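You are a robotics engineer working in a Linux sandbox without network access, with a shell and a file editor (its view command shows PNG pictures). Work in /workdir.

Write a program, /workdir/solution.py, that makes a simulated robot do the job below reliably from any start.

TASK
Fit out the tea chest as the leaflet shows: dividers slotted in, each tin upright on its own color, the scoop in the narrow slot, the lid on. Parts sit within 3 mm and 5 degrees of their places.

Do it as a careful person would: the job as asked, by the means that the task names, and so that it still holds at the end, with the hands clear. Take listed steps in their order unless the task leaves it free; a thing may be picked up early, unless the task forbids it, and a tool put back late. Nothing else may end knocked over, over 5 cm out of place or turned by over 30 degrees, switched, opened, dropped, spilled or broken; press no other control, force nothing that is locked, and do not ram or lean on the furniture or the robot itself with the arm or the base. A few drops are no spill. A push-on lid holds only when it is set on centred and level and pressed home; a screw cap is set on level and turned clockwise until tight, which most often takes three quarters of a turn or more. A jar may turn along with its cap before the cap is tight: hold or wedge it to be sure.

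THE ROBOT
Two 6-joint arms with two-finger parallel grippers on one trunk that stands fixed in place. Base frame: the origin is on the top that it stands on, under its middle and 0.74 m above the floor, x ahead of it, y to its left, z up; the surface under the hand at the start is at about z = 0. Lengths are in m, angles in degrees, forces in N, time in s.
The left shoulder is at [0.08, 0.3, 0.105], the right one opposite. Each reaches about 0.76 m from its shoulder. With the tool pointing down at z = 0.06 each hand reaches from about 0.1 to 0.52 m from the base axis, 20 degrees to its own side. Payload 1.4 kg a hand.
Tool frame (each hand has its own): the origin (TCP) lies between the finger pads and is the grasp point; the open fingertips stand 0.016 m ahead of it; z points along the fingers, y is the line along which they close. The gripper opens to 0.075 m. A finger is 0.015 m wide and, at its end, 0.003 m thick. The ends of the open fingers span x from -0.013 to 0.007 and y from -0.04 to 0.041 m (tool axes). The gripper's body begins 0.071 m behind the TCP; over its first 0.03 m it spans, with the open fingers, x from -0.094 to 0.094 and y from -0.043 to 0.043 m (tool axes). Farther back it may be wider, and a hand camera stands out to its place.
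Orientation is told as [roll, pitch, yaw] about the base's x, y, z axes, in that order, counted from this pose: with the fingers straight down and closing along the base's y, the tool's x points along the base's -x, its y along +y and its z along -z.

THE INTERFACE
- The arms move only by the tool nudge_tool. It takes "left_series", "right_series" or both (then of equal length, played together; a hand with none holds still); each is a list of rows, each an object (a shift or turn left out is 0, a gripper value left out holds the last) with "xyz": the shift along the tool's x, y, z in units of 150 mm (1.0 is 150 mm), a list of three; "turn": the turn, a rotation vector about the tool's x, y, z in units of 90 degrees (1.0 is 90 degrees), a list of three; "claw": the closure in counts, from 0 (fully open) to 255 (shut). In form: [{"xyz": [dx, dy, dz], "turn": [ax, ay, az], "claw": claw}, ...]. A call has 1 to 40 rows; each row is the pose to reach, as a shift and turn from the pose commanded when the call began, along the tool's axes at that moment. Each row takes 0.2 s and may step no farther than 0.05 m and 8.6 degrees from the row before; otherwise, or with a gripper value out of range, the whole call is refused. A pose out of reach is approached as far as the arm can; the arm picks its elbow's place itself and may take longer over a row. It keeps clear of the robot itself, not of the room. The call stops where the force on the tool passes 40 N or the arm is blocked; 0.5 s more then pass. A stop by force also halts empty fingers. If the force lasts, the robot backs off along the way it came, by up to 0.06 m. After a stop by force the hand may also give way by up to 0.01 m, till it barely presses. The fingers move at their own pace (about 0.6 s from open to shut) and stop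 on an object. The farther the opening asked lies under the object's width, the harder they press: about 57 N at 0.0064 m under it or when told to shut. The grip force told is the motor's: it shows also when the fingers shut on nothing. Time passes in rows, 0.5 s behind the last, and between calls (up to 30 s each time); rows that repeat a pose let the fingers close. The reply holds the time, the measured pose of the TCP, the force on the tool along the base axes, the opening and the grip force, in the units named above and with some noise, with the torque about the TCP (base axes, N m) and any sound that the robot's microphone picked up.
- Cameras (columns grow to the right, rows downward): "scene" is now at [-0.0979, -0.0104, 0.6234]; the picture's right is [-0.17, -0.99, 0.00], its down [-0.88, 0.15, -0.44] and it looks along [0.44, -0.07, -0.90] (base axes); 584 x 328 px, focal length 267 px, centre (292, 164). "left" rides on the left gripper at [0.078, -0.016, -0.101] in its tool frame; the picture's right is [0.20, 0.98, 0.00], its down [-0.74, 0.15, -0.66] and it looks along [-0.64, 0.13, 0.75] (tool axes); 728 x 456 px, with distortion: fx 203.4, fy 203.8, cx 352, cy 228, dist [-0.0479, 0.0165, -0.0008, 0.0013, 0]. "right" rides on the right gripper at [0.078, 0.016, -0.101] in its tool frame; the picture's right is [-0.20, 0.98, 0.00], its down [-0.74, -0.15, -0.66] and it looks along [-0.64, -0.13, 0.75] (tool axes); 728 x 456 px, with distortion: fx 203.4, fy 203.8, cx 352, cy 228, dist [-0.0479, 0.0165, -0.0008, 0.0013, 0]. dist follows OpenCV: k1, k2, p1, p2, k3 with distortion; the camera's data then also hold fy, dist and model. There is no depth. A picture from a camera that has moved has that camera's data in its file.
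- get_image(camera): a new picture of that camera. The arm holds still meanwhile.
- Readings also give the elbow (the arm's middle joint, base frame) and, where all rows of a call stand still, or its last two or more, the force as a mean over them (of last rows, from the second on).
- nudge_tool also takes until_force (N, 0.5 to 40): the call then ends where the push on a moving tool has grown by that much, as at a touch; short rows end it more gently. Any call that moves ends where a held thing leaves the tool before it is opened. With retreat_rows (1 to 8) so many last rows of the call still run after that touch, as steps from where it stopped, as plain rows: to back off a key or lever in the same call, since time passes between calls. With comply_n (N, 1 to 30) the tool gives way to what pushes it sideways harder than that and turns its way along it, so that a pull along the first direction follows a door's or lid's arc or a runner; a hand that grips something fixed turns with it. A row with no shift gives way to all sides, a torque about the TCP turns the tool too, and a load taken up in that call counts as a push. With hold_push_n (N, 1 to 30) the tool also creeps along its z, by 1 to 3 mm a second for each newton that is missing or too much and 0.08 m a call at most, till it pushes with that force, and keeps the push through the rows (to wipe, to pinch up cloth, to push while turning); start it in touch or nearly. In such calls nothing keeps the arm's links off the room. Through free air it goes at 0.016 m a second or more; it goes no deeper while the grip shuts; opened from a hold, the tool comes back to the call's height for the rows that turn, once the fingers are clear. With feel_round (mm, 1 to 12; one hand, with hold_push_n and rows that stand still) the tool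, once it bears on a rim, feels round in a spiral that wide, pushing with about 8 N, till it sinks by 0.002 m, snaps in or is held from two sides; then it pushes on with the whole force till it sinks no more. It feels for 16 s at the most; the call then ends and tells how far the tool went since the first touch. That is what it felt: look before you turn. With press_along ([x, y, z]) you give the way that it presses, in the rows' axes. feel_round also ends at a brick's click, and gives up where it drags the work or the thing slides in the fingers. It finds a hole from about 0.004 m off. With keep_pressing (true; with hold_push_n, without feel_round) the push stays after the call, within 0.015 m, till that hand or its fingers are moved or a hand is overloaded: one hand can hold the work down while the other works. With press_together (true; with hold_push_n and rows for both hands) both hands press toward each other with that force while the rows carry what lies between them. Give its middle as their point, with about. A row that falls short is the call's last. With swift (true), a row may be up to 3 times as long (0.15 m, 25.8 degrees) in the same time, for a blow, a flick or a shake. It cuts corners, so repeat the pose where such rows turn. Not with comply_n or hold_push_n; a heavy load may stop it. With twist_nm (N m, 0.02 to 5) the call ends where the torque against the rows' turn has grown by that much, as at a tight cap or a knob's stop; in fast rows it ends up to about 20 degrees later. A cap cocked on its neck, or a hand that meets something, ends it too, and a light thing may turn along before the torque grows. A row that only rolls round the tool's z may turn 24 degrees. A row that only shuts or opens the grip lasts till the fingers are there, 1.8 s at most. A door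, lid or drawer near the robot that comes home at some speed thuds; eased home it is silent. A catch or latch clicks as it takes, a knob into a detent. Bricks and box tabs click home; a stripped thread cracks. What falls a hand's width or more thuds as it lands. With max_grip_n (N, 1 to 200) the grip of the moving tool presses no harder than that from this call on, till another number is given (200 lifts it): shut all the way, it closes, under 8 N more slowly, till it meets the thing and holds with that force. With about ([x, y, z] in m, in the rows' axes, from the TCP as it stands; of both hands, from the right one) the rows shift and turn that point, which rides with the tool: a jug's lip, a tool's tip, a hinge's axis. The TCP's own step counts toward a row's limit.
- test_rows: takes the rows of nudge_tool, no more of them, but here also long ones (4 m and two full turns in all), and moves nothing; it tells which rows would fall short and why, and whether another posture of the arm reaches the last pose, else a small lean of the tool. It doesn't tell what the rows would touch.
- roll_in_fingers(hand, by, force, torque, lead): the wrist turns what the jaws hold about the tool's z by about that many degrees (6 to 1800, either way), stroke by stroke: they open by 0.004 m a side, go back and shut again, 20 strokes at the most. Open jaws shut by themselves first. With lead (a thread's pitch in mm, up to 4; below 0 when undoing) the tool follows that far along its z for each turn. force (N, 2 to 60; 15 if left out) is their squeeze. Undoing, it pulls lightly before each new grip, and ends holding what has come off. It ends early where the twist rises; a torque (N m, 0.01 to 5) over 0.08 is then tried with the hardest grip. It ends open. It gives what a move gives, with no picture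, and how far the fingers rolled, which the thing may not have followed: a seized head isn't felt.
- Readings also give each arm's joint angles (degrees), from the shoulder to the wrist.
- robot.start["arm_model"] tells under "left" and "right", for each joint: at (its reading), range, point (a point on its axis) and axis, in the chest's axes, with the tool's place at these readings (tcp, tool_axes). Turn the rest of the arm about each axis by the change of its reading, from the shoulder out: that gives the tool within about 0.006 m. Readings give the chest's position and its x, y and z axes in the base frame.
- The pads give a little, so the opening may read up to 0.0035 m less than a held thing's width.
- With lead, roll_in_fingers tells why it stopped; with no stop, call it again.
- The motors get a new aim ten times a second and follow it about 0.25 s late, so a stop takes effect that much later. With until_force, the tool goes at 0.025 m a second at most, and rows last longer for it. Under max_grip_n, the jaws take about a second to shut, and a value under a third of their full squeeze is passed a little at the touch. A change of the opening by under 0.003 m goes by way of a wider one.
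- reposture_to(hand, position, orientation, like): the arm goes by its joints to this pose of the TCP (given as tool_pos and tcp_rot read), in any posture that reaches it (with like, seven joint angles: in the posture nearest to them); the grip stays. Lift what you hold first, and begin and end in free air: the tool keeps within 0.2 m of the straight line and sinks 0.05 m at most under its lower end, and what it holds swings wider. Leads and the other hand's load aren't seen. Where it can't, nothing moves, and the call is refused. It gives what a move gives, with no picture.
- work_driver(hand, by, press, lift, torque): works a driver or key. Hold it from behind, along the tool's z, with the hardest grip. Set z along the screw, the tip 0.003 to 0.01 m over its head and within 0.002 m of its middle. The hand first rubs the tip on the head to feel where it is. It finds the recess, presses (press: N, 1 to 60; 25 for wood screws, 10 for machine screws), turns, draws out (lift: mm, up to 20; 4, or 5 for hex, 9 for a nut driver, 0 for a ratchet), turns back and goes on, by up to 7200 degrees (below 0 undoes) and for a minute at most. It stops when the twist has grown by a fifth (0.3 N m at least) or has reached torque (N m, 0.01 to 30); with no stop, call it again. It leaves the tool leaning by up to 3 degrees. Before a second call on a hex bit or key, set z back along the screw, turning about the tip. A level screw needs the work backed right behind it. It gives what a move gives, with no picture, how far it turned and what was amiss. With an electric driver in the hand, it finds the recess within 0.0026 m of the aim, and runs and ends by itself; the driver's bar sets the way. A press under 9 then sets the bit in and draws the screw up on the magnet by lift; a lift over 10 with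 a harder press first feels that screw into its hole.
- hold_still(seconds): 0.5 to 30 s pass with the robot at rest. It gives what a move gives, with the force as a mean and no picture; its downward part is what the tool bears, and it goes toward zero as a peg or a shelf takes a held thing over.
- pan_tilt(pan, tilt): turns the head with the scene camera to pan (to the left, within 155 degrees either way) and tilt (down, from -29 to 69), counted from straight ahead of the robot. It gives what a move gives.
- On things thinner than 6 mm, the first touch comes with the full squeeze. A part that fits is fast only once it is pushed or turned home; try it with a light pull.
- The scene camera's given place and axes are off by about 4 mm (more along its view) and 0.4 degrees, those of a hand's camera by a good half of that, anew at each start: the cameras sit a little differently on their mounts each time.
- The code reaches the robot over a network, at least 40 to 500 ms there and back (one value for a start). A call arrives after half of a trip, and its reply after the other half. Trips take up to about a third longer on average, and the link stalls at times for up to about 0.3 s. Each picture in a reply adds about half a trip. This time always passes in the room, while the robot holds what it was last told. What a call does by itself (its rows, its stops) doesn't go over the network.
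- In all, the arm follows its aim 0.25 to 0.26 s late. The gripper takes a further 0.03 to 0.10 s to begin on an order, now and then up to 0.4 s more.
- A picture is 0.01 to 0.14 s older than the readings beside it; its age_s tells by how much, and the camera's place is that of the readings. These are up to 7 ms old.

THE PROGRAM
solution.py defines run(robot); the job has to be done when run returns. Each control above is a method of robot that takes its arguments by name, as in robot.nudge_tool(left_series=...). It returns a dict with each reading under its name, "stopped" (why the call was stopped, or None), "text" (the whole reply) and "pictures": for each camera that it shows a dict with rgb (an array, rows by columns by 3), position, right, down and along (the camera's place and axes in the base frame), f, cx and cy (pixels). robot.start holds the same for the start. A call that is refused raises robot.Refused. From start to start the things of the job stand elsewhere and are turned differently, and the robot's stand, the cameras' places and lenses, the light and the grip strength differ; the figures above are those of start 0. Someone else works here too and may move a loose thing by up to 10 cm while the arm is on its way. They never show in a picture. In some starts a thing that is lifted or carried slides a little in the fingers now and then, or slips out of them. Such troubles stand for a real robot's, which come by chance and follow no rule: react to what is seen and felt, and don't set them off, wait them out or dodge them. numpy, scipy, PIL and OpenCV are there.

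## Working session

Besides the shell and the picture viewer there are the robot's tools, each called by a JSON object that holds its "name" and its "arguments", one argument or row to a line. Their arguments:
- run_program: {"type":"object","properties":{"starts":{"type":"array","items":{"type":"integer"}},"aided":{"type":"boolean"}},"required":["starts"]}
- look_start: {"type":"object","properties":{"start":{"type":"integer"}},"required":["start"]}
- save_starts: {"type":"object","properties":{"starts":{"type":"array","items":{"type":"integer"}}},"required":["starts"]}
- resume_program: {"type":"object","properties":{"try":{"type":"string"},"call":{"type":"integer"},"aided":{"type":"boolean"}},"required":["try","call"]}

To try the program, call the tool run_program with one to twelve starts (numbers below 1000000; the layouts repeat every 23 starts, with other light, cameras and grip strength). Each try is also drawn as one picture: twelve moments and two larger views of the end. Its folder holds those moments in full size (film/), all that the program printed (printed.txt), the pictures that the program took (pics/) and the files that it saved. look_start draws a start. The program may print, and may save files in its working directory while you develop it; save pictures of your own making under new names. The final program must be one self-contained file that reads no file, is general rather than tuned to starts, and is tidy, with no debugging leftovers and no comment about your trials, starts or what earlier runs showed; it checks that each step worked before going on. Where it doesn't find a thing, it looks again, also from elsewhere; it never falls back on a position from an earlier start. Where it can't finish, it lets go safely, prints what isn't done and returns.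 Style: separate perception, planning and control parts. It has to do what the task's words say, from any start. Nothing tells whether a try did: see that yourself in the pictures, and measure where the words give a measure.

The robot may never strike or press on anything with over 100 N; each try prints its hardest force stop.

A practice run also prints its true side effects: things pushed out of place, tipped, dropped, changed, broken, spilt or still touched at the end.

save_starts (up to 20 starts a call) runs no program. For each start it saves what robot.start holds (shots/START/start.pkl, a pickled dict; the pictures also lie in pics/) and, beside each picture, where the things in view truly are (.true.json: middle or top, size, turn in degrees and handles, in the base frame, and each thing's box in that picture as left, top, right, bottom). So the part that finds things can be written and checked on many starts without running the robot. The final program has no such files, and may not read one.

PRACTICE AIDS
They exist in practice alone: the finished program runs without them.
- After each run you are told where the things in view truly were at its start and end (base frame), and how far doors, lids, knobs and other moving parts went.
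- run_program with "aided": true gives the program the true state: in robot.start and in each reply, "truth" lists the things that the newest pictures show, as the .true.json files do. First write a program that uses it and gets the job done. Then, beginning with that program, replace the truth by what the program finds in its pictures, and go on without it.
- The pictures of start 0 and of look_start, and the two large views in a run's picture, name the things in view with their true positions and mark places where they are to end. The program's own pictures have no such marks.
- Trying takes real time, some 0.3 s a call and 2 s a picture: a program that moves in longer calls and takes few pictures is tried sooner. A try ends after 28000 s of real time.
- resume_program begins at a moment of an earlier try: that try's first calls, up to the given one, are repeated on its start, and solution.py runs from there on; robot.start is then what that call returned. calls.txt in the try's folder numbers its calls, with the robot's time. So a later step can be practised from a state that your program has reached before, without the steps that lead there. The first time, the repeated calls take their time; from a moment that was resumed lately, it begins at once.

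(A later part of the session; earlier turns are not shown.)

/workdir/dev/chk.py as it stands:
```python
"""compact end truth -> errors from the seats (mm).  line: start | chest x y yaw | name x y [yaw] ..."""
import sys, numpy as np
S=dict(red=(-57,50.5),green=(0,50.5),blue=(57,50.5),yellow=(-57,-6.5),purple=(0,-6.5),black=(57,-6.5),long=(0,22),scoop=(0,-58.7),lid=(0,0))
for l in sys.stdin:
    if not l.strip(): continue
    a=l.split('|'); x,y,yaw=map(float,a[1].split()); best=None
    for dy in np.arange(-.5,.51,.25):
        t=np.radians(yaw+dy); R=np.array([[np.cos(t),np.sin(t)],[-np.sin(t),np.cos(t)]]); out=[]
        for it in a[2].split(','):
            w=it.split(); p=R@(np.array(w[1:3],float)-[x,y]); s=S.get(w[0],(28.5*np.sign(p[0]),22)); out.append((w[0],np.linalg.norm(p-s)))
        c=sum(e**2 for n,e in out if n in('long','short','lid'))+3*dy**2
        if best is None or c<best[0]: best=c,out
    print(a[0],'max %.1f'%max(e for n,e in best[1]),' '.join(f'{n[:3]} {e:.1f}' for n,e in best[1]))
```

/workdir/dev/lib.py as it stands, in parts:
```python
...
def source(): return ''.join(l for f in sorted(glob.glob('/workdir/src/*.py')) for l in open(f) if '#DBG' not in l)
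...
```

```bash
cd /workdir; cp /tmp/cand_060.py solution.py; d=$(ls -d runs/*_start415 | tail -1); echo $d; sed -n '/== first short/,/== blue/p' $d/trace.txt | cut -c1-200 | head -90
```

```text
runs/062_start415
== first short divider
  plan first short divider 1  3.1
    [041] divider rest r0 sup 0.79 n 395 d [ 2.5 -0.8  0.7] [-0.2 -0.4 -3.7]
    [041] first short divider within sup 0.81 n 150 [-0.09  0.02  0.05] [ 0. -0.  0.]
    [043] divider rest r0 sup 0.77 n 368 d [ 1.4 -0.4  0.9] [-0.2 -0.4  0. ]
    [043] first short divider within sup 0.88 n 156 [-0.13  0.05  0.09] [ 0.  0. -0.]
  LUGS 0.0169
    [049] divider rest r0 sup 0.65 n 254 d [ 0.8 -0.4  1.5] [-0.1 -0.3 -0.1]
    [049] first short divider within sup 0.87 n 70 [ 0.21 -0.19  0.11] [ 0.2  0.  -0.3]
  width 0.004 held vs plan [ 0.2 -0.4  1.3] [-0.1 -0.   0.3] [-72.  24.  93.  52.   3.  14.]
   REST AT 116 0.0 0.99
  plan first short divider 1  1.6
  seat [-20.  29.  85.  59.  10.  53.]
    [053] held 0.05 n 4 | 0.49 n 52 [-0.  -0.1  0.3] [  0.  -21.7  -0. ] | 0.67 n 60 [-3.5 -0.   3.9] [  0.  -17.9  -0. ]
     MOVED 1
    [053] chest r0 sup 0.88 n 830 d [ 5.1  3.4 -6.3] [-0.7 -0.  -0.1]
  plan first short divider 1  6.09
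  seat [  -5.   13.  107.   55.    9. -115.]
    [055] held 0.57 n 61 | 0.57 n 61 [-0.  -0.1  0.1] [ 0.  -0.5 -0. ] | 0.89 n 92 [ 3.3 -0.   5. ] [ 0.   4.7 -0. ]
     MOVED 1.6
    [055] chest r0 sup 0.24 n 338 d [-0.1 -0.4  6.5] [-2.   0.7  0.2]
    [055] chest r0.04 sup 0.76 n 990 d [ -4.1  -7.8 -10. ] [-0.   0.7  0.1]
    [057] held 0.98 n 98 | 0.96 n 97 [ 0.1 -0.   0. ] [ 0.   0.4 -0. ] | 0.96 n 97 [ 0.1 -0.   0.1] [ 0.   0.5 -0. ]
    [057] chest r0 sup 0.78 n 1007 d [-1.  -0.7 -2.3] [ 0.2  0.6 -0.1]
   END REV 6 pitch 4.9
    [059] held 0.93 n 93 | 0.91 n 93 [-0.  -0.   0.1] [ 0.   0.2 -0. ] | 0.93 n 94 [-0.1 -0.   0.6] [ 0.   0.9 -0. ]
    [059] chest r0 sup 0.79 n 1039 d [-0.   0.4 -0.1] [0.1 0.  0. ]
   line [-4.31  1.23  7.03] [-0.42  8.74 -0.12] top 15.8 chest [382.9 199.8] -159.5
    [061] held 0.94 n 95 | 0.95 n 96 [-0.  -0.   0.1] [ 0.   0.1 -0. ] | 0.93 n 93 [-0.1 -0.   0.6] [ 0.   0.8 -0. ]
    [061] chest r0 sup 0.79 n 1025 d [ 0.2  0.3 -0.4] [ 0.1  0.1 -0. ]
   line [-6.78  2.09  9.53] [ 0.23  8.96 -0.13] top 18.5 chest [382.8 199.5] -159.4
    [063] held 0.90 n 93 | 0.91 n 95 [-0.  -0.   0.1] [ 0.   0.2 -0. ] | 0.91 n 93 [-0.1 -0.   0.5] [ 0.   0.8 -0. ]
    [063] chest r0 sup 0.76 n 1016 d [-0.1  0.2 -0.2] [ 0.1 -0.  -0. ]
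   line [-6.13  0.47  9.18] [-0.1   9.1  -0.16] top 18.3 chest [382.9 199.5] -159.4
    [065] held 0.90 n 93 | 0.90 n 93 [ 0.  -0.   0.1] [ 0.   0.2 -0. ] | 0.88 n 91 [-0.1 -0.   0.6] [ 0.   0.9 -0. ]
    [065] chest r0 sup 0.72 n 996 d [-0.4 -2.1 -0.2] [-0.4 -0.1  0.1]
   ends [-0.7 -0.2 -8. ] [ 1.4 -0.5 13.6] roll -0.0 chest [382.8 201.2]
   CLIPPED [0.  0.  0.  0.  0.  2.6]
    [067] held 0.90 n 93 | 0.90 n 93 [-0. -0.  0.] [ 0. -0. -0.] | 0.91 n 94 [ 0.4 -0.  -0.6] [ 0.   0.2 -0. ]
    [067] chest r0 sup 0.85 n 973 d [ 0.6 -0.5 -1.2] [-0.2  0.3  0. ]
   ends [ 0.9 -0.6 -6.2] [ 0.9  0.2 -5.5] roll 0.6 chest [381.7 201. ]
    [069] held 0.84 n 83 | 0.91 n 92 [ 0.3 -0.   0.1] [ 0.   1.2 -0. ] | 0.91 n 92 [ 0.2 -0.   0.5] [ 0.   1.9 -0. ]
    [069] chest r0 sup 0.85 n 938 d [ 1.4  2.1 -0.2] [ 0.3 -0.2 -0.2]
   sink 12 [ 0.02 -0.03 -1.31] [-0.21  0.2   0.17] top -1.1 chest [381.9 199. ] -159.8
    [071] held 0.87 n 80 | 0.91 n 85 [-0.1  0.   0.1] [0.  0.1 0. ] | 0.95 n 90 [-0.1  0.   0.7] [0.  1.1 0. ]
    [071] chest r0 sup 0.85 n 933 d [ 0.  -0.1 -0.6] [ 0.1 -0.1 -0. ]
   sink 2 [-0.02 -0.03  0.44] [0.03 0.06 0.18] top 0.5 chest [382.3 199.2] -159.8
    [075] chest r0 sup 0.71 n 1143 d [-1.3  0.3 -0.3] [0.4 0.5 0.2]
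    [075] first short divider within sup 0.75 n 133 [-0.11 -0.16  0.02] [-0.2 -0.   0.4]
  PLACED [-0.11 -0.16  0.02] [-0.21 -0.    0.36]
== second short divider
  plan second short divider 1  2.09
    [077] divider rest r0 sup 0.13 n 36 d [-0.3 -0.  -3.7] [ 0.8 -0.9 -1.7]
    [077] divider rest r0.04 sup 0.72 n 213 d [ -1.9 -13.1   1.8] [-1.1  0.6  4.3]
    [077] second short divider within sup 0.88 n 142 [0.06 0.45 0.03] [ 0.7  0.  -0. ]
    [079] divider rest r0 sup 0.75 n 255 d [ 0.1 -0.1  3. ] [-1.2  0.5 -0.1]
    [079] second short divider within sup 0.86 n 155 [-0.19  0.04  0.08] [0.1 0.  0. ]
  LUGS 0.0169
    [085] divider rest r0 sup 0.67 n 165 d [-0.7 -1.1  3.4] [-0.7  0.  -0.3]
    [085] divider rest r0.01 sup 0.70 n 170 d [ 0.3 -1.   3.1] [-0.7  0.3 -0.2]
    [085] second short divider within sup 0.87 n 74 [-0.03 -0.03  0.11] [ 0.1  0.  -0.1]
  width 0.004 held vs plan [ 3.4 -0.1  0.8] [ 0.5  0.5 -0. ] [-77.  24.  94.  50.   1.   5.]
   REST AT 135 0.01 1.0
  plan second short divider 1  0.34
  seat [-25.  21. 100.  50.   8.  44.]
    [089] held 0.10 n 9 | 0.88 n 75 [-0.7 -0.1  0.4] [ 0.  -3.5 -0.1] | 0.92 n 76 [-0.9 -0.1  0.7] [ 0.  -3.6 -0. ]
     MOVED 1
    [089] chest r0 sup 0.17 n 195 d [-0.8  0.7 -4.4] [1.4 3.2 0.1]
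    [089] chest r0.04 sup 0.82 n 928 d [ 8.4 11.5 -0.2] [-0.5 -0.5 -0.3]
    [091] held 0.90 n 76 | 0.92 n 76 [ 0.  -0.   0.1] [ 0.   0.2 -0. ] | 0.92 n 76 [ 0.1 -0.   0.2] [ 0.   0.4 -0. ]
    [091] chest r0 sup 0.72 n 909 d [ 1.2 -0.5 -2.1] [-0.4 -0.4 -0. ]
   END REV 11 pitch -9.0
    [093] held 0.86 n 75 | 0.86 n 75 [ 0.  -0.   0.1] [ 0.   0.1 -0. ] | 0.86 n 75 [ 0.  -0.   0.2] [ 0.   0.2 -0. ]
    [093] chest r0 sup 0.64 n 944 d [ 0.4 -1.4 -5.7] [-0.4 -0.  -0. ]
    [093] chest r0.04 sup 0.64 n 945 d [ 0.4 -1.4 -5.7] [-0.4 -0.  -0. ]
    [093] chest r0.13 sup 0.64 n 945 d [ 0.4 -1.4 -5.7] [-0.4 -0.  -0. ]
   line [-4.56 -0.76 13.16] [0.08 8.54 0.09] top 21.7 chest [379.6 186.5] -159.6
    [095] held 0.79 n 68 | 0.79 n 68 [ 0. -0.  0.] [ 0.   0.1 -0. ] | 0.79 n 68 [ 0.  -0.   0.1] [ 0.   0.1 -0. ]
    [095] chest r0 sup 0.69 n 930 d [ 0.3  3.1 -5.1] [-0.4  0.4  0.7]
    [095] chest r0.01 sup 0.69 n 931 d [ 0.3  3.1 -5.1] [-0.4  0.4  0.7]
  CALIBRATION RESTART
   ends [-1.3 -0.6 -7.1] [ 0.4  1.1 12.9] roll -0.0 chest [381.1 193.4]
    [097] held 0.92 n 75 | 0.92 n 75 [-0.2 -0.1 -0. ] [ 0.  -0.1 -0. ] | 0.92 n 75 [-0.3 -0.  -0.1] [ 0.  -0.4 -0. ]
    [097] chest r0 sup 0.35 n 396 d [ 0.8 -1.7 -3. ] [-2.8 -3.8 -0.7]
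    [097] chest r0.01 sup 0.75 n 880 d [ 2.4  0.8 -7.1] [-2.  -2.5 -0. ]
   ends [-0.  -0.6 -6.9] [-0.   0.6 -4.3] roll 0.4 chest [373.5 185.9]
    [099] held 0.89 n 68 | 0.86 n 65 [-0. -0. -0.] [-0.   0.3 -0. ] | 0.86 n 65 [-0.1 -0.  -0. ] [-0.   0.2 -0. ]
    [099] chest r0 sup 0.76 n 820 d [-2.4 -0.8 -1.6] [-0.1  0.3  0.3]
   sink 12 [-0.83 -0.17 -1.66] [ 0.4   0.39 -0.22] top -1.3 chest [372.  187.6] -150.2
    [101] held 0.99 n 74 | 0.99 n 74 [-0.1 -0.   0.1] [-0.   0.5 -0. ] | 0.99 n 74 [-0.1 -0.   0.1] [-0.   0.5 -0. ]
```

```bash
cd /workdir; grep -n "==\|SETBACK\|PLACED\|RESTART\|LUGS\|MOVED\|relay\|RECHECK" runs/062_start415/trace.txt | cut -c1-130 | tail -75; cd dev; python3 -c "import lib; open('/tmp/cand_063.py','w').write(lib.source())"; cp /tmp/cand_063.py ../solution.py; cd ..; python3 -c "import solution"
```

```text
3:== long divider
22:  CALIBRATION RESTART
31:  CALIBRATION RESTART
42:  CALIBRATION RESTART
48:  PLACED [-0.66 -0.34 -0.03] [-0.16  0.   -0.19]
49:== first short divider
55:  LUGS 0.0169
63:     MOVED 1
68:     MOVED 1.6
98:  PLACED [-0.11 -0.16  0.02] [-0.21 -0.    0.36]
99:== second short divider
106:  LUGS 0.0169
115:     MOVED 1
129:  CALIBRATION RESTART
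143:  PLACED [-0.39  0.23  0.03] [-0.01 -0.    0.18]
144:== blue tin
154:  CALIBRATION RESTART
185:  PLACED [-1.35 -0.23  0.05] [-0.01 -0.04  0.01]
186:== green tin
194:  CALIBRATION RESTART
217:  CALIBRATION RESTART
230:  PLACED [-0.88  0.09 -0.06] [0.12 0.03 0.02]
231:== red tin
245:  CALIBRATION RESTART
269:  PLACED [ 0.14 -0.84 -0.15] [-0.03  0.06  0.02]
270:== black tin
282:  CALIBRATION RESTART
305:  PLACED [ 0.48  1.35 -0.51] [ 0.18 -0.07 -0.02]
306:== purple tin
335:  CALIBRATION RESTART
340:  CALIBRATION RESTART
345:  CALIBRATION RESTART
350:  CALIBRATION RESTART
355:  CALIBRATION RESTART
360:  CALIBRATION RESTART
365:  CALIBRATION RESTART
370:  CALIBRATION RESTART
381:  PLACED [ 1.21 -0.16  0.17] [ 0.04 -0.07  0.  ]
382:== yellow tin
383:  plan yellow tin 1 relay 9.29
388:  SETBACK the yellow tin isn't where it was
390:  plan yellow tin 1 relay 7.99
394:  plan yellow tin 1 relay 10.69
399:  plan yellow tin 1 relay 5.42
421:  CALIBRATION RESTART
429:  CALIBRATION RESTART
437:  CALIBRATION RESTART
445:  CALIBRATION RESTART
453:  CALIBRATION RESTART
465:  PLACED [-1.53  2.48 -0.28] [-0.01 -0.02 -0.02]
469:  RECHECK [-1.48  2.46 -0.41] [-0.    0.   -0.03]
471:  CALIBRATION RESTART
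484:  CALIBRATION RESTART
495:  CALIBRATION RESTART
509:  PLACED [ 0.89  2.32 -0.05] [-0.11 -0.13 -0.01]
513:  RECHECK [1.04 2.21 0.03] [-0.18 -0.27 -0.01]
515:  CALIBRATION RESTART
550:  PLACED [ 0.6   0.78 -0.37] [ 0.12  0.1  -0.02]
551:== scoop
578:     MOVED 1
586:  CALIBRATION RESTART
600:  PLACED [-2.46  1.56 -0.1 ] [-0.01  0.04 -0.76]
604:  RECHECK [-2.46  1.03 -0.15] [ 0.05  0.1  -0.06]
605:== lid
606:  plan lid -1 relay 7.32
613:  plan lid -1 relay 6.8
621:  CALIBRATION RESTART
631:  SETBACK the chest has moved
633:     MOVED 1
646:  SETBACK the chest has moved
648:     MOVED 1
649:     MOVED 1.6
658:  SETBACK the left arm was stopped: stopped in row 4 (left hand): the held thing left the tool; the commanded pose is now the 
677:     MOVED 1
688:  PLACED [-0.12  0.05 -1.41] [-0.48 -0.12 -0.01]
```

{"name": "run_program", "arguments": {
  "starts": [424,425,426,427,428,429,430,431,432,433,434,435]
}}

```text
start 424: the program ran to its end; ended at 598 s after 280 calls; force stops 0; side effects: none; picture: runs/063_start424/film.png
truly, at the start (base frame, m): tea chest middle [0.29, 0.098, 0.023], turned 167.0 degrees; long divider middle [0.257, -0.138, 0.027], turned -106.0 degrees; short divider middle [0.222, -0.128, 0.027], turned -106.0 degrees; short divider middle [0.188, -0.118, 0.027], turned -106.0 degrees; red tea tin middle [0.085, 0.139, 0.03], turned 46.0 degrees; green tea tin middle [0.518, 0.468, 0.03], turned -101.0 degrees; blue tea tin middle [0.475, 0.103, 0.03], turned 89.0 degrees; yellow tea tin middle [0.182, 0.488, 0.03], turned -172.0 degrees; purple tea tin middle [0.455, 0.208, 0.03], turned 166.0 degrees; black tea tin middle [0.323, 0.389, 0.03], turned 133.0 degrees; tea scoop middle [0.219, 0.352, 0.009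], turned 81.0 degrees; tea chest lid middle [0.407, -0.134, 0.032], turned -94.0 degrees; candelabra arm middle [0.349, -0.516, 0.051], turned 0.0 degrees; divider rest middle [0.222, -0.128, 0.01], turned -106.0 degrees; leaflet middle [0.619, 0.12, 0.133], turned -90.0 degrees; candelabra arm middle [0.349, -0.563, 0.051], turned 0.0 degrees
truly, at the end (base frame, m): tea chest middle [0.288, 0.098, 0.023], turned 167.0 degrees; long divider middle [0.283, 0.076, 0.027], turned -13.0 degrees; short divider middle [0.311, 0.07, 0.027], turned -103.0 degrees; short divider middle [0.255, 0.083, 0.027], turned -103.0 degrees; red tea tin middle [0.331, 0.035, 0.038], turned -163.0 degrees; green tea tin middle [0.276, 0.049, 0.038], turned -160.0 degrees; blue tea tin middle [0.221, 0.062, 0.038], turned 121.0 degrees; yellow tea tin middle [0.345, 0.091, 0.038], turned 160.0 degrees; purple tea tin middle [0.29, 0.104, 0.038], turned 108.0 degrees; black tea tin middle [0.233, 0.117, 0.038], turned 149.0 degrees; tea scoop middle [0.301, 0.155, 0.017], turned 167.0 degrees; tea chest lid middle [0.289, 0.098, 0.07], turned -13.0 degrees

start 425: the program ran to its end; ended at 757 s after 320 calls; force stops 0; side effects: none; picture: runs/063_start425/film.png
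truly, at the start (base frame, m): tea chest middle [0.384, -0.01, 0.023], turned 89.0 degrees; long divider middle [0.255, -0.186, 0.027], turned -83.0 degrees; short divider middle [0.219, -0.191, 0.027], turned -83.0 degrees; short divider middle [0.183, -0.195, 0.027], turned -83.0 degrees; red tea tin middle [0.522, 0.348, 0.03], turned -175.0 degrees; green tea tin middle [0.152, 0.201, 0.03], turned -144.0 degrees; blue tea tin middle [0.213, 0.05, 0.03], turned 110.0 degrees; yellow tea tin middle [0.43, 0.354, 0.03], turned 46.0 degrees; purple tea tin middle [0.399, 0.272, 0.03], turned 74.0 degrees; black tea tin middle [0.397, 0.198, 0.03], turned -101.0 degrees; tea scoop middle [0.279, 0.19, 0.009], turned -118.0 degrees; tea chest lid middle [0.478, -0.354, 0.032], turned -172.0 degrees; divider rest middle [0.219, -0.191, 0.01], turned -83.0 degrees; large tier middle [0.42, 0.52, 0.017], turned -90.0 degrees; small tier middle [0.255, 0.51, 0.017], turned -90.0 degrees; candelabra arm middle [0.349, -0.616, 0.051], turned 0.0 degrees
truly, at the end (base frame, m): tea chest middle [0.386, -0.007, 0.023], turned 90.0 degrees; long divider middle [0.364, -0.007, 0.027], turned -91.0 degrees; short divider middle [0.364, -0.035, 0.027], turned 179.0 degrees; short divider middle [0.365, 0.022, 0.027], turned 180.0 degrees; red tea tin middle [0.336, -0.063, 0.038], turned 140.0 degrees; green tea tin middle [0.335, -0.007, 0.038], turned 48.0 degrees; blue tea tin middle [0.338, 0.049, 0.038], turned 140.0 degrees; yellow tea tin middle [0.392, -0.064, 0.038], turned -14.0 degrees; purple tea tin middle [0.395, -0.008, 0.038], turned 28.0 degrees; black tea tin middle [0.394, 0.05, 0.038], turned -117.0 degrees; tea scoop middle [0.444, -0.007, 0.017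], turned 90.0 degrees; tea chest lid middle [0.387, -0.008, 0.07], turned -90.0 degrees

start 426: the program ran to its end; ended at 775 s after 328 calls; force stops 0; side effects: none; picture: runs/063_start426/film.png
truly, at the start (base frame, m): tea chest middle [0.31, 0.151, 0.023], turned -7.0 degrees; long divider middle [0.195, -0.143, 0.027], turned -113.0 degrees; short divider middle [0.162, -0.129, 0.027], turned -113.0 degrees; short divider middle [0.129, -0.115, 0.027], turned -113.0 degrees; red tea tin middle [0.396, 0.389, 0.03], turned -22.0 degrees; green tea tin middle [0.568, 0.491, 0.03], turned -41.0 degrees; blue tea tin middle [0.153, 0.14, 0.03], turned -74.0 degrees; yellow tea tin middle [0.51, 0.391, 0.03], turned 15.0 degrees; purple tea tin middle [0.226, 0.488, 0.03], turned 116.0 degrees; black tea tin middle [0.462, 0.304, 0.03], turned -136.0 degrees; tea scoop middle [0.261, 0.387, 0.009], turned -158.0 degrees; tea chest lid middle [0.404, -0.076, 0.032], turned 1.0 degrees; candelabra arm middle [0.349, -0.516, 0.051], turned 0.0 degrees; leaflet middle [0.619, 0.12, 0.133], turned -90.0 degrees; candelabra arm middle [0.349, -0.563, 0.051], turned 0.0 degrees; divider rest middle [0.162, -0.129, 0.01], turned -113.0 degrees
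truly, at the end (base frame, m): tea chest middle [0.31, 0.15, 0.023], turned -8.0 degrees; tea chest lid middle [0.309, 0.15, 0.07], turned -8.0 degrees

start 427: the program ran to its end; ended at 1082 s after 385 calls; force stops 0; side effects: none; picture: runs/063_start427/film.png
truly, at the start (base frame, m): tea chest middle [0.331, -0.219, 0.023], turned -95.0 degrees; long divider middle [0.278, -0.426, 0.027], turned -89.0 degrees; short divider middle [0.242, -0.426, 0.027], turned -89.0 degrees; short divider middle [0.206, -0.427, 0.027], turned -89.0 degrees; red tea tin middle [0.371, -0.014, 0.03], turned 167.0 degrees; green tea tin middle [0.373, 0.178, 0.03], turned 133.0 degrees; blue tea tin middle [0.097, 0.025, 0.03], turned -179.0 degrees; yellow tea tin middle [0.217, -0.023, 0.03], turned -65.0 degrees; purple tea tin middle [0.427, 0.072, 0.03], turned 156.0 degrees; black tea tin middle [0.654, 0.106, 0.03], turned -47.0 degrees; tea scoop middle [0.108, -0.158, 0.009], turned -18.0 degrees; tea chest lid middle [0.414, -0.45, 0.032], turned -88.0 degrees; large tier middle [0.42, 0.32, 0.017], turned -90.0 degrees; divider rest middle [0.242, -0.426, 0.01], turned -89.0 degrees; small tier middle [0.255, 0.31, 0.017], turned -90.0 degrees; crown middle [0.275, 0.415, 0.011], turned -90.0 degrees
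truly, at the end (base frame, m): tea chest middle [0.333, -0.217, 0.023], turned -94.0 degrees; long divider middle [0.355, -0.219, 0.027], turned 86.0 degrees; short divider middle [0.357, -0.19, 0.027], turned -4.0 degrees; short divider middle [0.353, -0.247, 0.027], turned -4.0 degrees; red tea tin middle [0.387, -0.164, 0.038], turned 163.0 degrees; green tea tin middle [0.384, -0.22, 0.038], turned 84.0 degrees; blue tea tin middle [0.38, -0.277, 0.038], turned 177.0 degrees; yellow tea tin middle [0.329, -0.161, 0.038], turned 6.0 degrees; purple tea tin middle [0.326, -0.215, 0.038], turned 111.0 degrees; tea scoop middle [0.274, -0.213, 0.017], turned -94.0 degrees; tea chest lid middle [0.332, -0.216, 0.07], turned -94.0 degrees

start 428: the program ran to its end; ended at 562 s after 286 calls; force stops 0; side effects: none; picture: runs/063_start428/film.png
truly, at the start (base frame, m): tea chest middle [0.356, -0.279, 0.023], turned -157.0 degrees; long divider middle [0.188, -0.518, 0.027], turned -109.0 degrees; short divider middle [0.154, -0.506, 0.027], turned -109.0 degrees; short divider middle [0.12, -0.495, 0.027], turned -109.0 degrees; red tea tin middle [0.168, -0.24, 0.03], turned -39.0 degrees; green tea tin middle [0.391, 0.037, 0.03], turned -63.0 degrees; blue tea tin middle [0.127, -0.077, 0.03], turned -112.0 degrees; yellow tea tin middle [0.445, -0.051, 0.03], turned -124.0 degrees; purple tea tin middle [0.277, 0.002, 0.03], turned -173.0 degrees; black tea tin middle [0.306, -0.077, 0.03], turned -83.0 degrees; tea scoop middle [0.148, 0.0, 0.009], turned -2.0 degrees; tea chest lid middle [0.451, -0.58, 0.032], turned -170.0 degrees; large tier middle [0.42, 0.22, 0.017], turned -90.0 degrees; medium tier middle [0.44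, 0.385, 0.017], turned -90.0 degrees; crown middle [0.275, 0.315, 0.011], turned -90.0 degrees; small tier middle [0.255, 0.21, 0.017], turned -90.0 degrees
truly, at the end (base frame, m): tea chest middle [0.357, -0.279, 0.023], turned -157.0 degrees; short divider middle [0.392, -0.288, 0.027], turned -67.0 degrees; short divider middle [0.339, -0.31, 0.027], turned -67.0 degrees; red tea tin middle [0.428, -0.303, 0.038], turned -61.0 degrees; green tea tin middle [0.376, -0.326, 0.038], turned -130.0 degrees; blue tea tin middle [0.324, -0.347, 0.038], turned 166.0 degrees; yellow tea tin middle [0.407, -0.251, 0.038], turned -176.0 degrees; purple tea tin middle [0.353, -0.273, 0.038], turned -90.0 degrees; black tea tin middle [0.302, -0.295, 0.038], turned -135.0 degrees; tea scoop middle [0.335, -0.224, 0.017], turned -157.0 degrees; tea chest lid middle [0.357, -0.278, 0.07], turned -157.0 degrees; divider rest middle [0.157, -0.508, 0.01], turned -110.0 degrees

start 429: the program ran to its end; ended at 766 s after 334 calls; force stops 0; side effects: none; picture: runs/063_start429/film.png
truly, at the start (base frame, m): tea chest middle [0.245, -0.281, 0.023], turned -9.0 degrees; long divider middle [0.223, -0.568, 0.027], turned -116.0 degrees; short divider middle [0.191, -0.552, 0.027], turned -116.0 degrees; short divider middle [0.158, -0.536, 0.027], turned -116.0 degrees; red tea tin middle [0.568, 0.038, 0.03], turned 155.0 degrees; green tea tin middle [0.469, 0.09, 0.03], turned -117.0 degrees; blue tea tin middle [0.372, -0.127, 0.03], turned 138.0 degrees; yellow tea tin middle [0.447, -0.204, 0.03], turned -172.0 degrees; purple tea tin middle [0.088, -0.077, 0.03], turned 127.0 degrees; black tea tin middle [0.235, -0.059, 0.03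], turned 83.0 degrees; tea scoop middle [0.37, -0.003, 0.009], turned 170.0 degrees; tea chest lid middle [0.413, -0.56, 0.032], turned -88.0 degrees; large tier middle [0.42, 0.22, 0.017], turned -90.0 degrees; medium tier middle [0.44, 0.385, 0.017], turned -90.0 degrees; crown middle [0.275, 0.315, 0.011], turned -90.0 degrees; small tier middle [0.255, 0.21, 0.017], turned -90.0 degrees
truly, at the end (base frame, m): tea chest middle [0.246, -0.279, 0.023], turned -9.0 degrees; red tea tin middle [0.199, -0.22, 0.038], turned 131.0 degrees; blue tea tin middle [0.311, -0.238, 0.038], turned 77.0 degrees; yellow tea tin middle [0.189, -0.276, 0.038], turned 133.0 degrees; tea scoop middle [0.238, -0.336, 0.017], turned -9.0 degrees; tea chest lid middle [0.245, -0.28, 0.07], turned -9.0 degrees

start 430: the program ran to its end; ended at 902 s after 366 calls; force stops 0; side effects: none; picture: runs/063_start430/film.png
truly, at the start (base frame, m): tea chest middle [0.353, 0.109, 0.023], turned 10.0 degrees; long divider middle [0.277, -0.175, 0.027], turned -90.0 degrees; short divider middle [0.241, -0.175, 0.027], turned -90.0 degrees; short divider middle [0.205, -0.174, 0.027], turned -90.0 degrees; red tea tin middle [0.161, 0.308, 0.03], turned -136.0 degrees; green tea tin middle [0.5, 0.485, 0.03], turned 81.0 degrees; blue tea tin middle [0.247, -0.043, 0.03], turned 175.0 degrees; yellow tea tin middle [0.381, 0.473, 0.03], turned 109.0 degrees; purple tea tin middle [0.256, 0.354, 0.03], turned 104.0 degrees; black tea tin middle [0.456, 0.365, 0.03], turned -43.0 degrees; tea scoop middle [0.36, 0.314, 0.009], turned 85.0 degrees; tea chest lid middle [0.41, -0.14, 0.032], turned 83.0 degrees; candelabra arm middle [0.349, -0.516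, 0.051], turned 0.0 degrees; divider rest middle [0.241, -0.175, 0.01], turned -90.0 degrees; candelabra arm middle [0.349, -0.563, 0.051], turned 0.0 degrees; leaflet middle [0.619, 0.12, 0.133], turned -90.0 degrees
truly, at the end (base frame, m): tea chest middle [0.354, 0.108, 0.023], turned 9.0 degrees; long divider middle [0.351, 0.13, 0.027], turned 8.0 degrees; short divider middle [0.322, 0.126, 0.027], turned -81.0 degrees; short divider middle [0.379, 0.135, 0.027], turned -81.0 degrees; red tea tin middle [0.288, 0.149, 0.038], turned 171.0 degrees; green tea tin middle [0.346, 0.159, 0.038], turned 28.0 degrees; blue tea tin middle [0.403, 0.168, 0.038], turned -147.0 degrees; yellow tea tin middle [0.299, 0.094, 0.038], turned -108.0 degrees; purple tea tin middle [0.356, 0.102, 0.038], turned -38.0 degrees; black tea tin middle [0.411, 0.112, 0.038], turned -81.0 degrees; tea scoop middle [0.363, 0.05, 0.017], turned 9.0 degrees; tea chest lid middle [0.354, 0.109, 0.07], turned -171.0 degrees

start 431: the program ran to its end; ended at 824 s after 334 calls; force stops 0; side effects: none; picture: runs/063_start431/film.png
truly, at the start (base frame, m): tea chest middle [0.22, 0.006, 0.023], turned 176.0 degrees; long divider middle [0.224, -0.204, 0.027], turned -78.0 degrees; short divider middle [0.189, -0.212, 0.027], turned -78.0 degrees; short divider middle [0.153, -0.22, 0.027], turned -78.0 degrees; red tea tin middle [0.398, 0.057, 0.03], turned 27.0 degrees; green tea tin middle [0.492, 0.366, 0.03], turned -91.0 degrees; blue tea tin middle [0.261, 0.239, 0.03], turned -102.0 degrees; yellow tea tin middle [0.412, -0.103, 0.03], turned 78.0 degrees; purple tea tin middle [0.516, 0.293, 0.03], turned -103.0 degrees; black tea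 tin middle [0.424, 0.164, 0.03], turned -73.0 degrees; tea scoop middle [0.385, 0.27, 0.009], turned 28.0 degrees; tea chest lid middle [0.413, -0.247, 0.032], turned -86.0 degrees; large tier middle [0.42, 0.52, 0.017], turned -90.0 degrees; divider rest middle [0.189, -0.212, 0.01], turned -78.0 degrees; small tier middle [0.255, 0.51, 0.017], turned -90.0 degrees; candelabra arm middle [0.349, -0.616, 0.051], turned 0.0 degrees
truly, at the end (base frame, m): tea chest middle [0.221, 0.006, 0.023], turned 177.0 degrees; long divider middle [0.22, -0.016, 0.027], turned 177.0 degrees; short divider middle [0.249, -0.017, 0.027], turned -93.0 degrees; short divider middle [0.191, -0.014, 0.027], turned -93.0 degrees; red tea tin middle [0.274, -0.048, 0.038], turned 26.0 degrees; green tea tin middle [0.218, -0.044, 0.038], turned -154.0 degrees; blue tea tin middle [0.16, -0.04, 0.038], turned -45.0 degrees; yellow tea tin middle [0.278, 0.01, 0.038], turned 44.0 degrees; purple tea tin middle [0.222, 0.011, 0.038], turned -166.0 degrees; black tea tin middle [0.164, 0.016, 0.038], turned -121.0 degrees; tea scoop middle [0.225, 0.065, 0.017], turned 177.0 degrees; tea chest lid middle [0.222, 0.007, 0.07], turned -3.0 degrees

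start 432: the program ran to its end; ended at 790 s after 339 calls; force stops 0; side effects: none; picture: runs/063_start432/film.png
truly, at the start (base frame, m): tea chest middle [0.36, 0.035, 0.023], turned -103.0 degrees; long divider middle [0.205, -0.154, 0.027], turned -93.0 degrees; short divider middle [0.169, -0.152, 0.027], turned -93.0 degrees; short divider middle [0.133, -0.15, 0.027], turned -93.0 degrees; red tea tin middle [0.369, 0.255, 0.03], turned 52.0 degrees; green tea tin middle [0.538, 0.311, 0.03], turned 2.0 degrees; blue tea tin middle [0.158, -0.041, 0.03], turned 3.0 degrees; yellow tea tin middle [0.324, 0.38, 0.03], turned -47.0 degrees; purple tea tin middle [0.134, 0.133, 0.03], turned -6.0 degrees; black tea tin middle [0.447, 0.268, 0.03], turned -176.0 degrees; tea scoop middle [0.24, 0.224, 0.009], turned -176.0 degrees; tea chest lid middle [0.404, -0.221, 0.032], turned -86.0 degrees; large tier middle [0.42, 0.52, 0.017], turned -90.0 degrees; small tier middle [0.255, 0.51, 0.017], turned -90.0 degrees; divider rest middle [0.169, -0.152, 0.01], turned -93.0 degrees; candelabra arm middle [0.349, -0.616, 0.051], turned 0.0 degrees
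truly, at the end (base frame, m): tea chest middle [0.357, 0.035, 0.023], turned -103.0 degrees; long divider middle [0.379, 0.03, 0.027], turned -103.0 degrees; short divider middle [0.385, 0.058, 0.027], turned -12.0 degrees; red tea tin middle [0.419, 0.08, 0.038], turned -15.0 degrees; green tea tin middle [0.406, 0.026, 0.038], turned -82.0 degrees; blue tea tin middle [0.392, -0.033, 0.038], turned -56.0 degrees; yellow tea tin middle [0.362, 0.093, 0.038], turned 16.0 degrees; purple tea tin middle [0.349, 0.036, 0.038], turned -49.0 degrees; black tea tin middle [0.337, -0.018, 0.038], turned 142.0 degrees; tea scoop middle [0.3, 0.048, 0.017], turned -103.0 degrees; tea chest lid middle [0.356, 0.036, 0.07], turned -103.0 degrees

start 433: the program ran to its end; ended at 955 s after 346 calls; force stops 0; side effects: none; picture: runs/063_start433/film.png
truly, at the start (base frame, m): tea chest middle [0.269, -0.192, 0.023], turned -174.0 degrees; long divider middle [0.199, -0.416, 0.027], turned -56.0 degrees; short divider middle [0.169, -0.436, 0.027], turned -56.0 degrees; short divider middle [0.139, -0.457, 0.027], turned -56.0 degrees; red tea tin middle [0.397, 0.042, 0.03], turned -27.0 degrees; green tea tin middle [0.308, -0.018, 0.03], turned -63.0 degrees; blue tea tin middle [0.318, 0.177, 0.03], turned -10.0 degrees; yellow tea tin middle [0.611, 0.105, 0.03], turned 162.0 degrees; purple tea tin middle [0.15, -0.022, 0.03], turned 178.0 degrees; black tea tin middle [0.405, 0.207, 0.03], turned -175.0 degrees; tea scoop middle [0.455, -0.23, 0.009], turned -76.0 degrees; tea chest lid middle [0.405, -0.469, 0.032], turned -90.0 degrees; large tier middle [0.42, 0.32, 0.017], turned -90.0 degrees; small tier middle [0.255,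 0.31, 0.017], turned -90.0 degrees; crown middle [0.275, 0.415, 0.011], turned -90.0 degrees; medium tier middle [0.44, 0.485, 0.017], turned -90.0 degrees
truly, at the end (base frame, m): tea chest middle [0.269, -0.19, 0.023], turned -174.0 degrees; long divider middle [0.272, -0.212, 0.027], turned 6.0 degrees; short divider middle [0.3, -0.209, 0.027], turned 96.0 degrees; short divider middle [0.243, -0.216, 0.027], turned 96.0 degrees; red tea tin middle [0.33, -0.234, 0.038], turned -21.0 degrees; green tea tin middle [0.275, -0.24, 0.038], turned -162.0 degrees; blue tea tin middle [0.219, -0.246, 0.038], turned -20.0 degrees; yellow tea tin middle [0.324, -0.177, 0.038], turned 32.0 degrees; purple tea tin middle [0.269, -0.185, 0.038], turned 154.0 degrees; black tea tin middle [0.212, -0.19, 0.038], turned 163.0 degrees; tea scoop middle [0.263, -0.133, 0.017], turned -174.0 degrees; tea chest lid middle [0.27, -0.19, 0.07], turned 6.0 degrees

start 434: the program ran to its end; ended at 810 s after 313 calls; force stops 0; side effects: none; picture: runs/063_start434/film.png
truly, at the start (base frame, m): tea chest middle [0.229, -0.32, 0.023], turned -4.0 degrees; long divider middle [0.217, -0.542, 0.027], turned -113.0 degrees; short divider middle [0.184, -0.527, 0.027], turned -113.0 degrees; short divider middle [0.151, -0.513, 0.027], turned -113.0 degrees; red tea tin middle [0.169, -0.139, 0.03], turned -11.0 degrees; green tea tin middle [0.571, 0.0, 0.03], turned -114.0 degrees; blue tea tin middle [0.303, -0.094, 0.03], turned 63.0 degrees; yellow tea tin middle [0.389, -0.007, 0.03], turned -93.0 degrees; purple tea tin middle [0.075, -0.148, 0.03], turned 147.0 degrees; black tea tin middle [0.386, -0.361, 0.03], turned -6.0 degrees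; tea scoop middle [0.232, 0.084, 0.009], turned -19.0 degrees; tea chest lid middle [0.435, -0.631, 0.032], turned -79.0 degrees; large tier middle [0.42, 0.22, 0.017], turned -90.0 degrees; medium tier middle [0.44, 0.385, 0.017], turned -90.0 degrees; crown middle [0.275, 0.315, 0.011], turned -90.0 degrees; small tier middle [0.255, 0.21, 0.017], turned -90.0 degrees
truly, at the end (base frame, m): tea chest middle [0.229, -0.317, 0.023], turned -3.0 degrees; long divider middle [0.23, -0.295, 0.027], turned -3.0 degrees; short divider middle [0.201, -0.293, 0.027], turned 87.0 degrees; short divider middle [0.258, -0.297, 0.027], turned 87.0 degrees; red tea tin middle [0.173, -0.262, 0.038], turned -105.0 degrees; green tea tin middle [0.232, -0.266, 0.038], turned 151.0 degrees; blue tea tin middle [0.289, -0.269, 0.038], turned 44.0 degrees; yellow tea tin middle [0.173, -0.32, 0.038], turned -141.0 degrees; purple tea tin middle [0.23, -0.323, 0.038], turned -112.0 degrees; black tea tin middle [0.285, -0.326, 0.038], turned -39.0 degrees; tea chest lid middle [0.228, -0.317, 0.07], turned -3.0 degrees

start 435: the program ran to its end; ended at 711 s after 303 calls; force stops 0; side effects: none; picture: runs/063_start435/film.png
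truly, at the start (base frame, m): tea chest middle [0.223, 0.115, 0.023], turned -144.0 degrees; long divider middle [0.289, -0.158, 0.027], turned -86.0 degrees; short divider middle [0.253, -0.161, 0.027], turned -86.0 degrees; short divider middle [0.217, -0.164, 0.027], turned -86.0 degrees; red tea tin middle [0.333, 0.489, 0.03], turned -109.0 degrees; green tea tin middle [0.359, 0.327, 0.03], turned -158.0 degrees; blue tea tin middle [0.223, 0.338, 0.03], turned 135.0 degrees; yellow tea tin middle [0.463, 0.316, 0.03], turned -127.0 degrees; purple tea tin middle [0.418, 0.417, 0.03], turned -91.0 degrees; black tea tin middle [0.433, 0.08, 0.03], turned 172.0 degrees; tea scoop middle [0.176, 0.415, 0.009], turned -180.0 degrees; tea chest lid middle [0.467, -0.223, 0.032], turned -14.0 degrees; candelabra arm middle [0.349, -0.516, 0.051], turned 0.0 degrees; divider rest middle [0.253, -0.161, 0.01], turned -86.0 degrees; leaflet middle [0.619, 0.12, 0.133], turned -90.0 degrees; candelabra arm middle [0.349, -0.563, 0.051], turned 0.0 degrees
truly, at the end (base frame, m): tea chest middle [0.224, 0.117, 0.023], turned -143.0 degrees; long divider middle [0.238, 0.099, 0.027], turned -143.0 degrees; short divider middle [0.26, 0.116, 0.027], turned 126.0 degrees; short divider middle [0.215, 0.082, 0.027], turned -54.0 degrees; red tea tin middle [0.3, 0.11, 0.038], turned 32.0 degrees; green tea tin middle [0.256, 0.078, 0.038], turned -122.0 degrees; blue tea tin middle [0.209, 0.042, 0.038], turned 51.0 degrees; yellow tea tin middle [0.266, 0.156, 0.038], turned 59.0 degrees; purple tea tin middle [0.222, 0.121, 0.038], turned -25.0 degrees; black tea tin middle [0.174, 0.089, 0.038], turned 179.0 degrees; tea scoop middle [0.19, 0.164, 0.017], turned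 -143.0 degrees; tea chest lid middle [0.225, 0.118, 0.07], turned 37.0 degrees
```

```bash
cd /workdir; cp solution.py dev/baseline_063.py; cat runs/063_*/printed.txt | head; python3 dev/chk.py <<'EOF'
424|288 98 167|long 283 76,short 311 70,short 255 83,red 331 35,green 276 49,blue 221 62,yellow 345 91,purple 290 104,black 233 117,scoop 301 155,lid 289 98
425|386 -7 90|long 364 -7,short 364 -35,short 365 22,red 336 -63,green 335 -7,blue 338 49,yellow 392 -64,purple 395 -8,black 394 50,scoop 444 -7,lid 387 -8
426|310 150 -8|lid 309 150
427|333 -217 -94|long 355 -219,short 357 -190,short 353 -247,red 387 -164,green 384 -220,blue 380 -277,yellow 329 -161,purple 326 -215,scoop 274 -213,lid 332 -216
428|357 -279 -157|short 392 -288,short 339 -310,red 428 -303,green 376 -326,blue 324 -347,yellow 407 -251,purple 353 -273,black 302 -295,scoop 335 -224,lid 357 -278
429|246 -279 -9|red 199 -220,blue 311 -238,yellow 189 -276,scoop 238 -336,lid 245 -280
430|354 108 9|long 351 130,short 322 126,short 379 135,red 288 149,green 346 159,blue 403 168,yellow 299 94,purple 356 102,black 411 112,scoop 363 50,lid 354 109
431|221 6 177|long 220 -16,short 249 -17,short 191 -14,red 274 -48,green 218 -44,blue 160 -40,yellow 278 10,purple 222 11,black 164 16,scoop 225 65,lid 222 7
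432|357 35 -103|long 379 30,short 385 58,red 419 80,green 406 26,blue 392 -33,yellow 362 93,purple 349 36,black 337 -18,scoop 300 48,lid 356 36
433|269 -190 -174|long 272 -212,short 300 -209,short 243 -216,red 330 -234,green 275 -240,blue 219 -246,yellow 324 -177,purple 269 -185,black 212 -190,scoop 263 -133,lid 270 -190
434|229 -317 -3|long 230 -295,short 201 -293,short 258 -297,red 173 -262,green 232 -266,blue 289 -269,yellow 173 -320,purple 230 -323,black 285 -326,lid 228 -317
435|224 117 -143|long 238 99,short 260 116,short 215 82,red 300 110,green 256 78,blue 209 42,yellow 266 156,purple 222 121,black 174 89,scoop 190 164,lid 225 118
EOF
for s in 424 425 426 427 428 429 430 431 432 433 434 435; do echo $s reposture $(grep -c reposture runs/063_start$s/calls.txt) pan $(grep -c pan_tilt runs/063_start$s/calls.txt) $(grep reposture runs/063_start$s/calls.txt | cut -d' ' -f1,2 | tr '\n' ';') last: $(ls runs/063_start$s/pics | grep png | tail -14 | sed 's/.png//' | tr '\n' ' '); done
```

```text
424 max 1.5 lon 0.6 sho 0.2 sho 0.3 red 1.5 gre 0.7 blu 0.4 yel 0.5 pur 0.6 bla 0.9 sco 0.3 lid 1.0
425 max 2.7 lon 0.1 sho 0.4 sho 1.0 red 1.1 gre 0.5 blu 2.6 yel 0.3 pur 2.7 bla 1.3 sco 0.7 lid 1.4
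426 max 1.0 lid 1.0
427 max 2.0 lon 0.5 sho 0.1 sho 0.1 red 0.5 gre 0.8 blu 0.7 yel 2.0 pur 1.6 sco 0.5 lid 1.4
428 max 1.5 sho 0.2 sho 0.5 red 1.2 gre 0.9 blu 0.8 yel 0.3 pur 1.5 bla 0.3 sco 1.3 lid 1.0
429 max 1.5 red 1.4 blu 0.8 yel 0.6 sco 1.5 lid 1.4
430 max 1.8 lon 0.5 sho 0.8 sho 0.9 red 1.8 gre 1.1 blu 1.3 yel 1.4 pur 1.1 bla 1.5 sco 0.2 lid 1.0
431 max 2.0 lon 0.2 sho 0.8 sho 0.6 red 1.4 gre 0.6 blu 2.0 yel 0.6 pur 1.6 bla 0.7 sco 1.0 lid 1.4
432 max 2.4 lon 0.6 sho 0.2 red 0.8 gre 2.4 blu 1.8 yel 1.8 pur 1.7 bla 1.4 sco 0.3 lid 1.4
433 max 1.6 lon 0.6 sho 0.4 sho 1.0 red 1.2 gre 0.5 blu 1.2 yel 1.0 pur 1.6 bla 0.4 sco 1.4 lid 1.0
434 max 2.3 lon 0.2 sho 0.9 sho 0.8 red 2.3 gre 0.7 blu 0.7 yel 1.4 pur 1.4 bla 0.8 lid 1.0
435 max 2.3 lon 0.9 sho 0.6 sho 0.6 red 1.0 gre 2.1 blu 0.4 yel 0.6 pur 2.3 bla 1.2 sco 1.3 lid 1.4
424 reposture 2 pan 3 1 1.0;3 9.4; last: 272_left 274_left 276_left 278_left 281_left 287_right 289_right 291_right 294_right 298_right 300_right 302_right 305_right 314_right
425 reposture 2 pan 3 1 1.0;3 9.5; last: 317_left 319_left 321_left 323_left 326_left 332_right 334_right 336_right 339_right 343_right 345_right 347_right 350_right 358_right
426 reposture 2 pan 3 1 1.1;3 9.9; last: 326_right 328_right 330_right 332_right 335_right 341_left 343_left 345_left 348_left 351_left 353_left 355_left 358_left 367_left
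427 reposture 3 pan 3 1 1.1;3 10.4;284 810.6; last: 390_right 392_right 394_right 396_right 399_right 401_right 403_right 406_right 409_right 412_right 414_right 416_right 419_right 427_right
428 reposture 2 pan 3 1 0.9;3 9.3; last: 281_right 283_right 285_right 288_right 291_right 293_right 295_right 297_right 300_right 304_right 306_right 308_right 311_right 319_right
429 reposture 2 pan 3 1 1.0;3 9.6; last: 333_right 335_right 337_right 339_right 343_right 345_right 347_right 349_right 352_right 355_right 357_right 359_right 363_right 371_right
430 reposture 2 pan 18 1 0.9;3 9.4; last: 366_left 368_left 370_left 372_left 375_left 380_right 383_right 385_right 388_right 391_right 393_right 395_right 398_right 406_right
431 reposture 3 pan 3 1 1.0;3 9.6;303 747.9; last: 332_right 334_right 336_right 339_right 346_right 348_right 350_right 352_right 355_right 358_right 360_right 362_right 366_right 374_right
432 reposture 3 pan 3 1 1.0;3 9.7;158 383.6; last: 336_left 339_left 341_left 343_left 346_left 351_right 354_right 356_right 359_right 362_right 364_right 366_right 369_right 378_right
433 reposture 3 pan 6 1 1.1;3 10.2;315 865.0; last: 347_right 349_right 351_right 354_right 360_right 362_right 364_right 366_right 369_right 372_right 375_right 377_right 380_right 388_right
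434 reposture 2 pan 3 1 1.1;3 10.1; last: 314_right 317_right 319_right 321_right 323_right 326_right 328_right 330_right 333_right 336_right 338_right 341_right 344_right 352_right
435 reposture 2 pan 3 1 0.9;3 9.6; last: 299_left 301_left 303_left 305_left 308_left 314_right 316_right 318_right 321_right 325_right 327_right 329_right 332_right 340_right
```

```bash
cd /workdir; python3 - <<'EOF'
import cv2, numpy as np, glob, json
# last hand picture with open, empty fingers over the filled chest: the one 8 before the last
out=[]
for s,k in ((426,9),(427,9),(428,9),(429,9),(432,9),(434,9)):
    fs=sorted(glob.glob(f'runs/063_start{s}/pics/*.png')); f=fs[-k]
    i=cv2.imread(f)[0:380,110:640].copy(); cv2.putText(i,f'{s} {f.split("/")[-1]}',(5,370),0,.7,(0,255,255),2); out.append(i)
cv2.imwrite('/tmp/m.png',np.vstack([np.hstack(out[:3]),np.hstack(out[3:])]))
for s,c in ((427,284),(431,303),(432,158),(433,315)):
    L=open(f'runs/063_start{s}/calls.txt').read().split('\n')
    fs=sorted(glob.glob(f'runs/063_start{s}/pics/*.png'))[3:]
    n=sum('get_image' in l for l in L[:c]); print(s,[l for l in L[c-7:c+4]],[f.split('/')[-1] for f in fs[n-2:n+2]])
    row=[]
    for f in fs[n-2:n+2]:
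        i=cv2.imread(f); i=cv2.resize(i,(400,250)); cv2.putText(i,f'{s} {f.split("/")[-1]}',(5,240),0,.6,(0,255,255),2); row.append(i)
    out.append(np.hstack(row))
cv2.imwrite('/tmp/m2.png',np.vstack(out[6:]))
EOF
```

```text
427 ['278 798.5 s get_image', '279 801.0 s nudge_tool', '280 803.1 s nudge_tool', '281 803.6 s get_image', '282 806.5 s nudge_tool', '283 809.2 s nudge_tool', '284 810.6 s reposture_to', '285 819.8 s nudge_tool', '286 823.1 s nudge_tool', '287 832.2 s nudge_tool', '288 834.2 s nudge_tool'] ['316_right.png', '319_right.png', '328_left.png', '333_right.png']
431 ['297 739.8 s nudge_tool', '298 741.2 s nudge_tool', '299 741.4 s get_image', '300 744.1 s nudge_tool', '301 745.3 s nudge_tool', '302 747.0 s nudge_tool', '303 747.9 s reposture_to', '304 752.6 s nudge_tool', '305 752.7 s get_image', '306 759.9 s nudge_tool', '307 760.0 s get_image'] ['336_right.png', '339_right.png', '346_right.png', '348_right.png']
432 ['152 374.9 s nudge_tool', '153 376.8 s nudge_tool', '154 377.0 s get_image', '155 379.6 s nudge_tool', '156 380.9 s nudge_tool', '157 382.6 s nudge_tool', '158 383.6 s reposture_to', '159 389.0 s nudge_tool', '160 389.4 s get_image', '161 423.9 s nudge_tool', '162 424.1 s get_image'] ['179_left.png', '182_left.png', '189_left.png', '192_left.png']
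433 ['309 853.5 s get_image', '310 855.8 s nudge_tool', '311 857.3 s nudge_tool', '312 857.8 s get_image', '313 860.6 s nudge_tool', '314 863.8 s nudge_tool', '315 865.0 s reposture_to', '316 868.1 s nudge_tool', '317 868.5 s get_image', '318 879.9 s nudge_tool', '319 880.3 s get_image'] ['351_right.png', '354_right.png', '360_right.png', '362_right.png']
```

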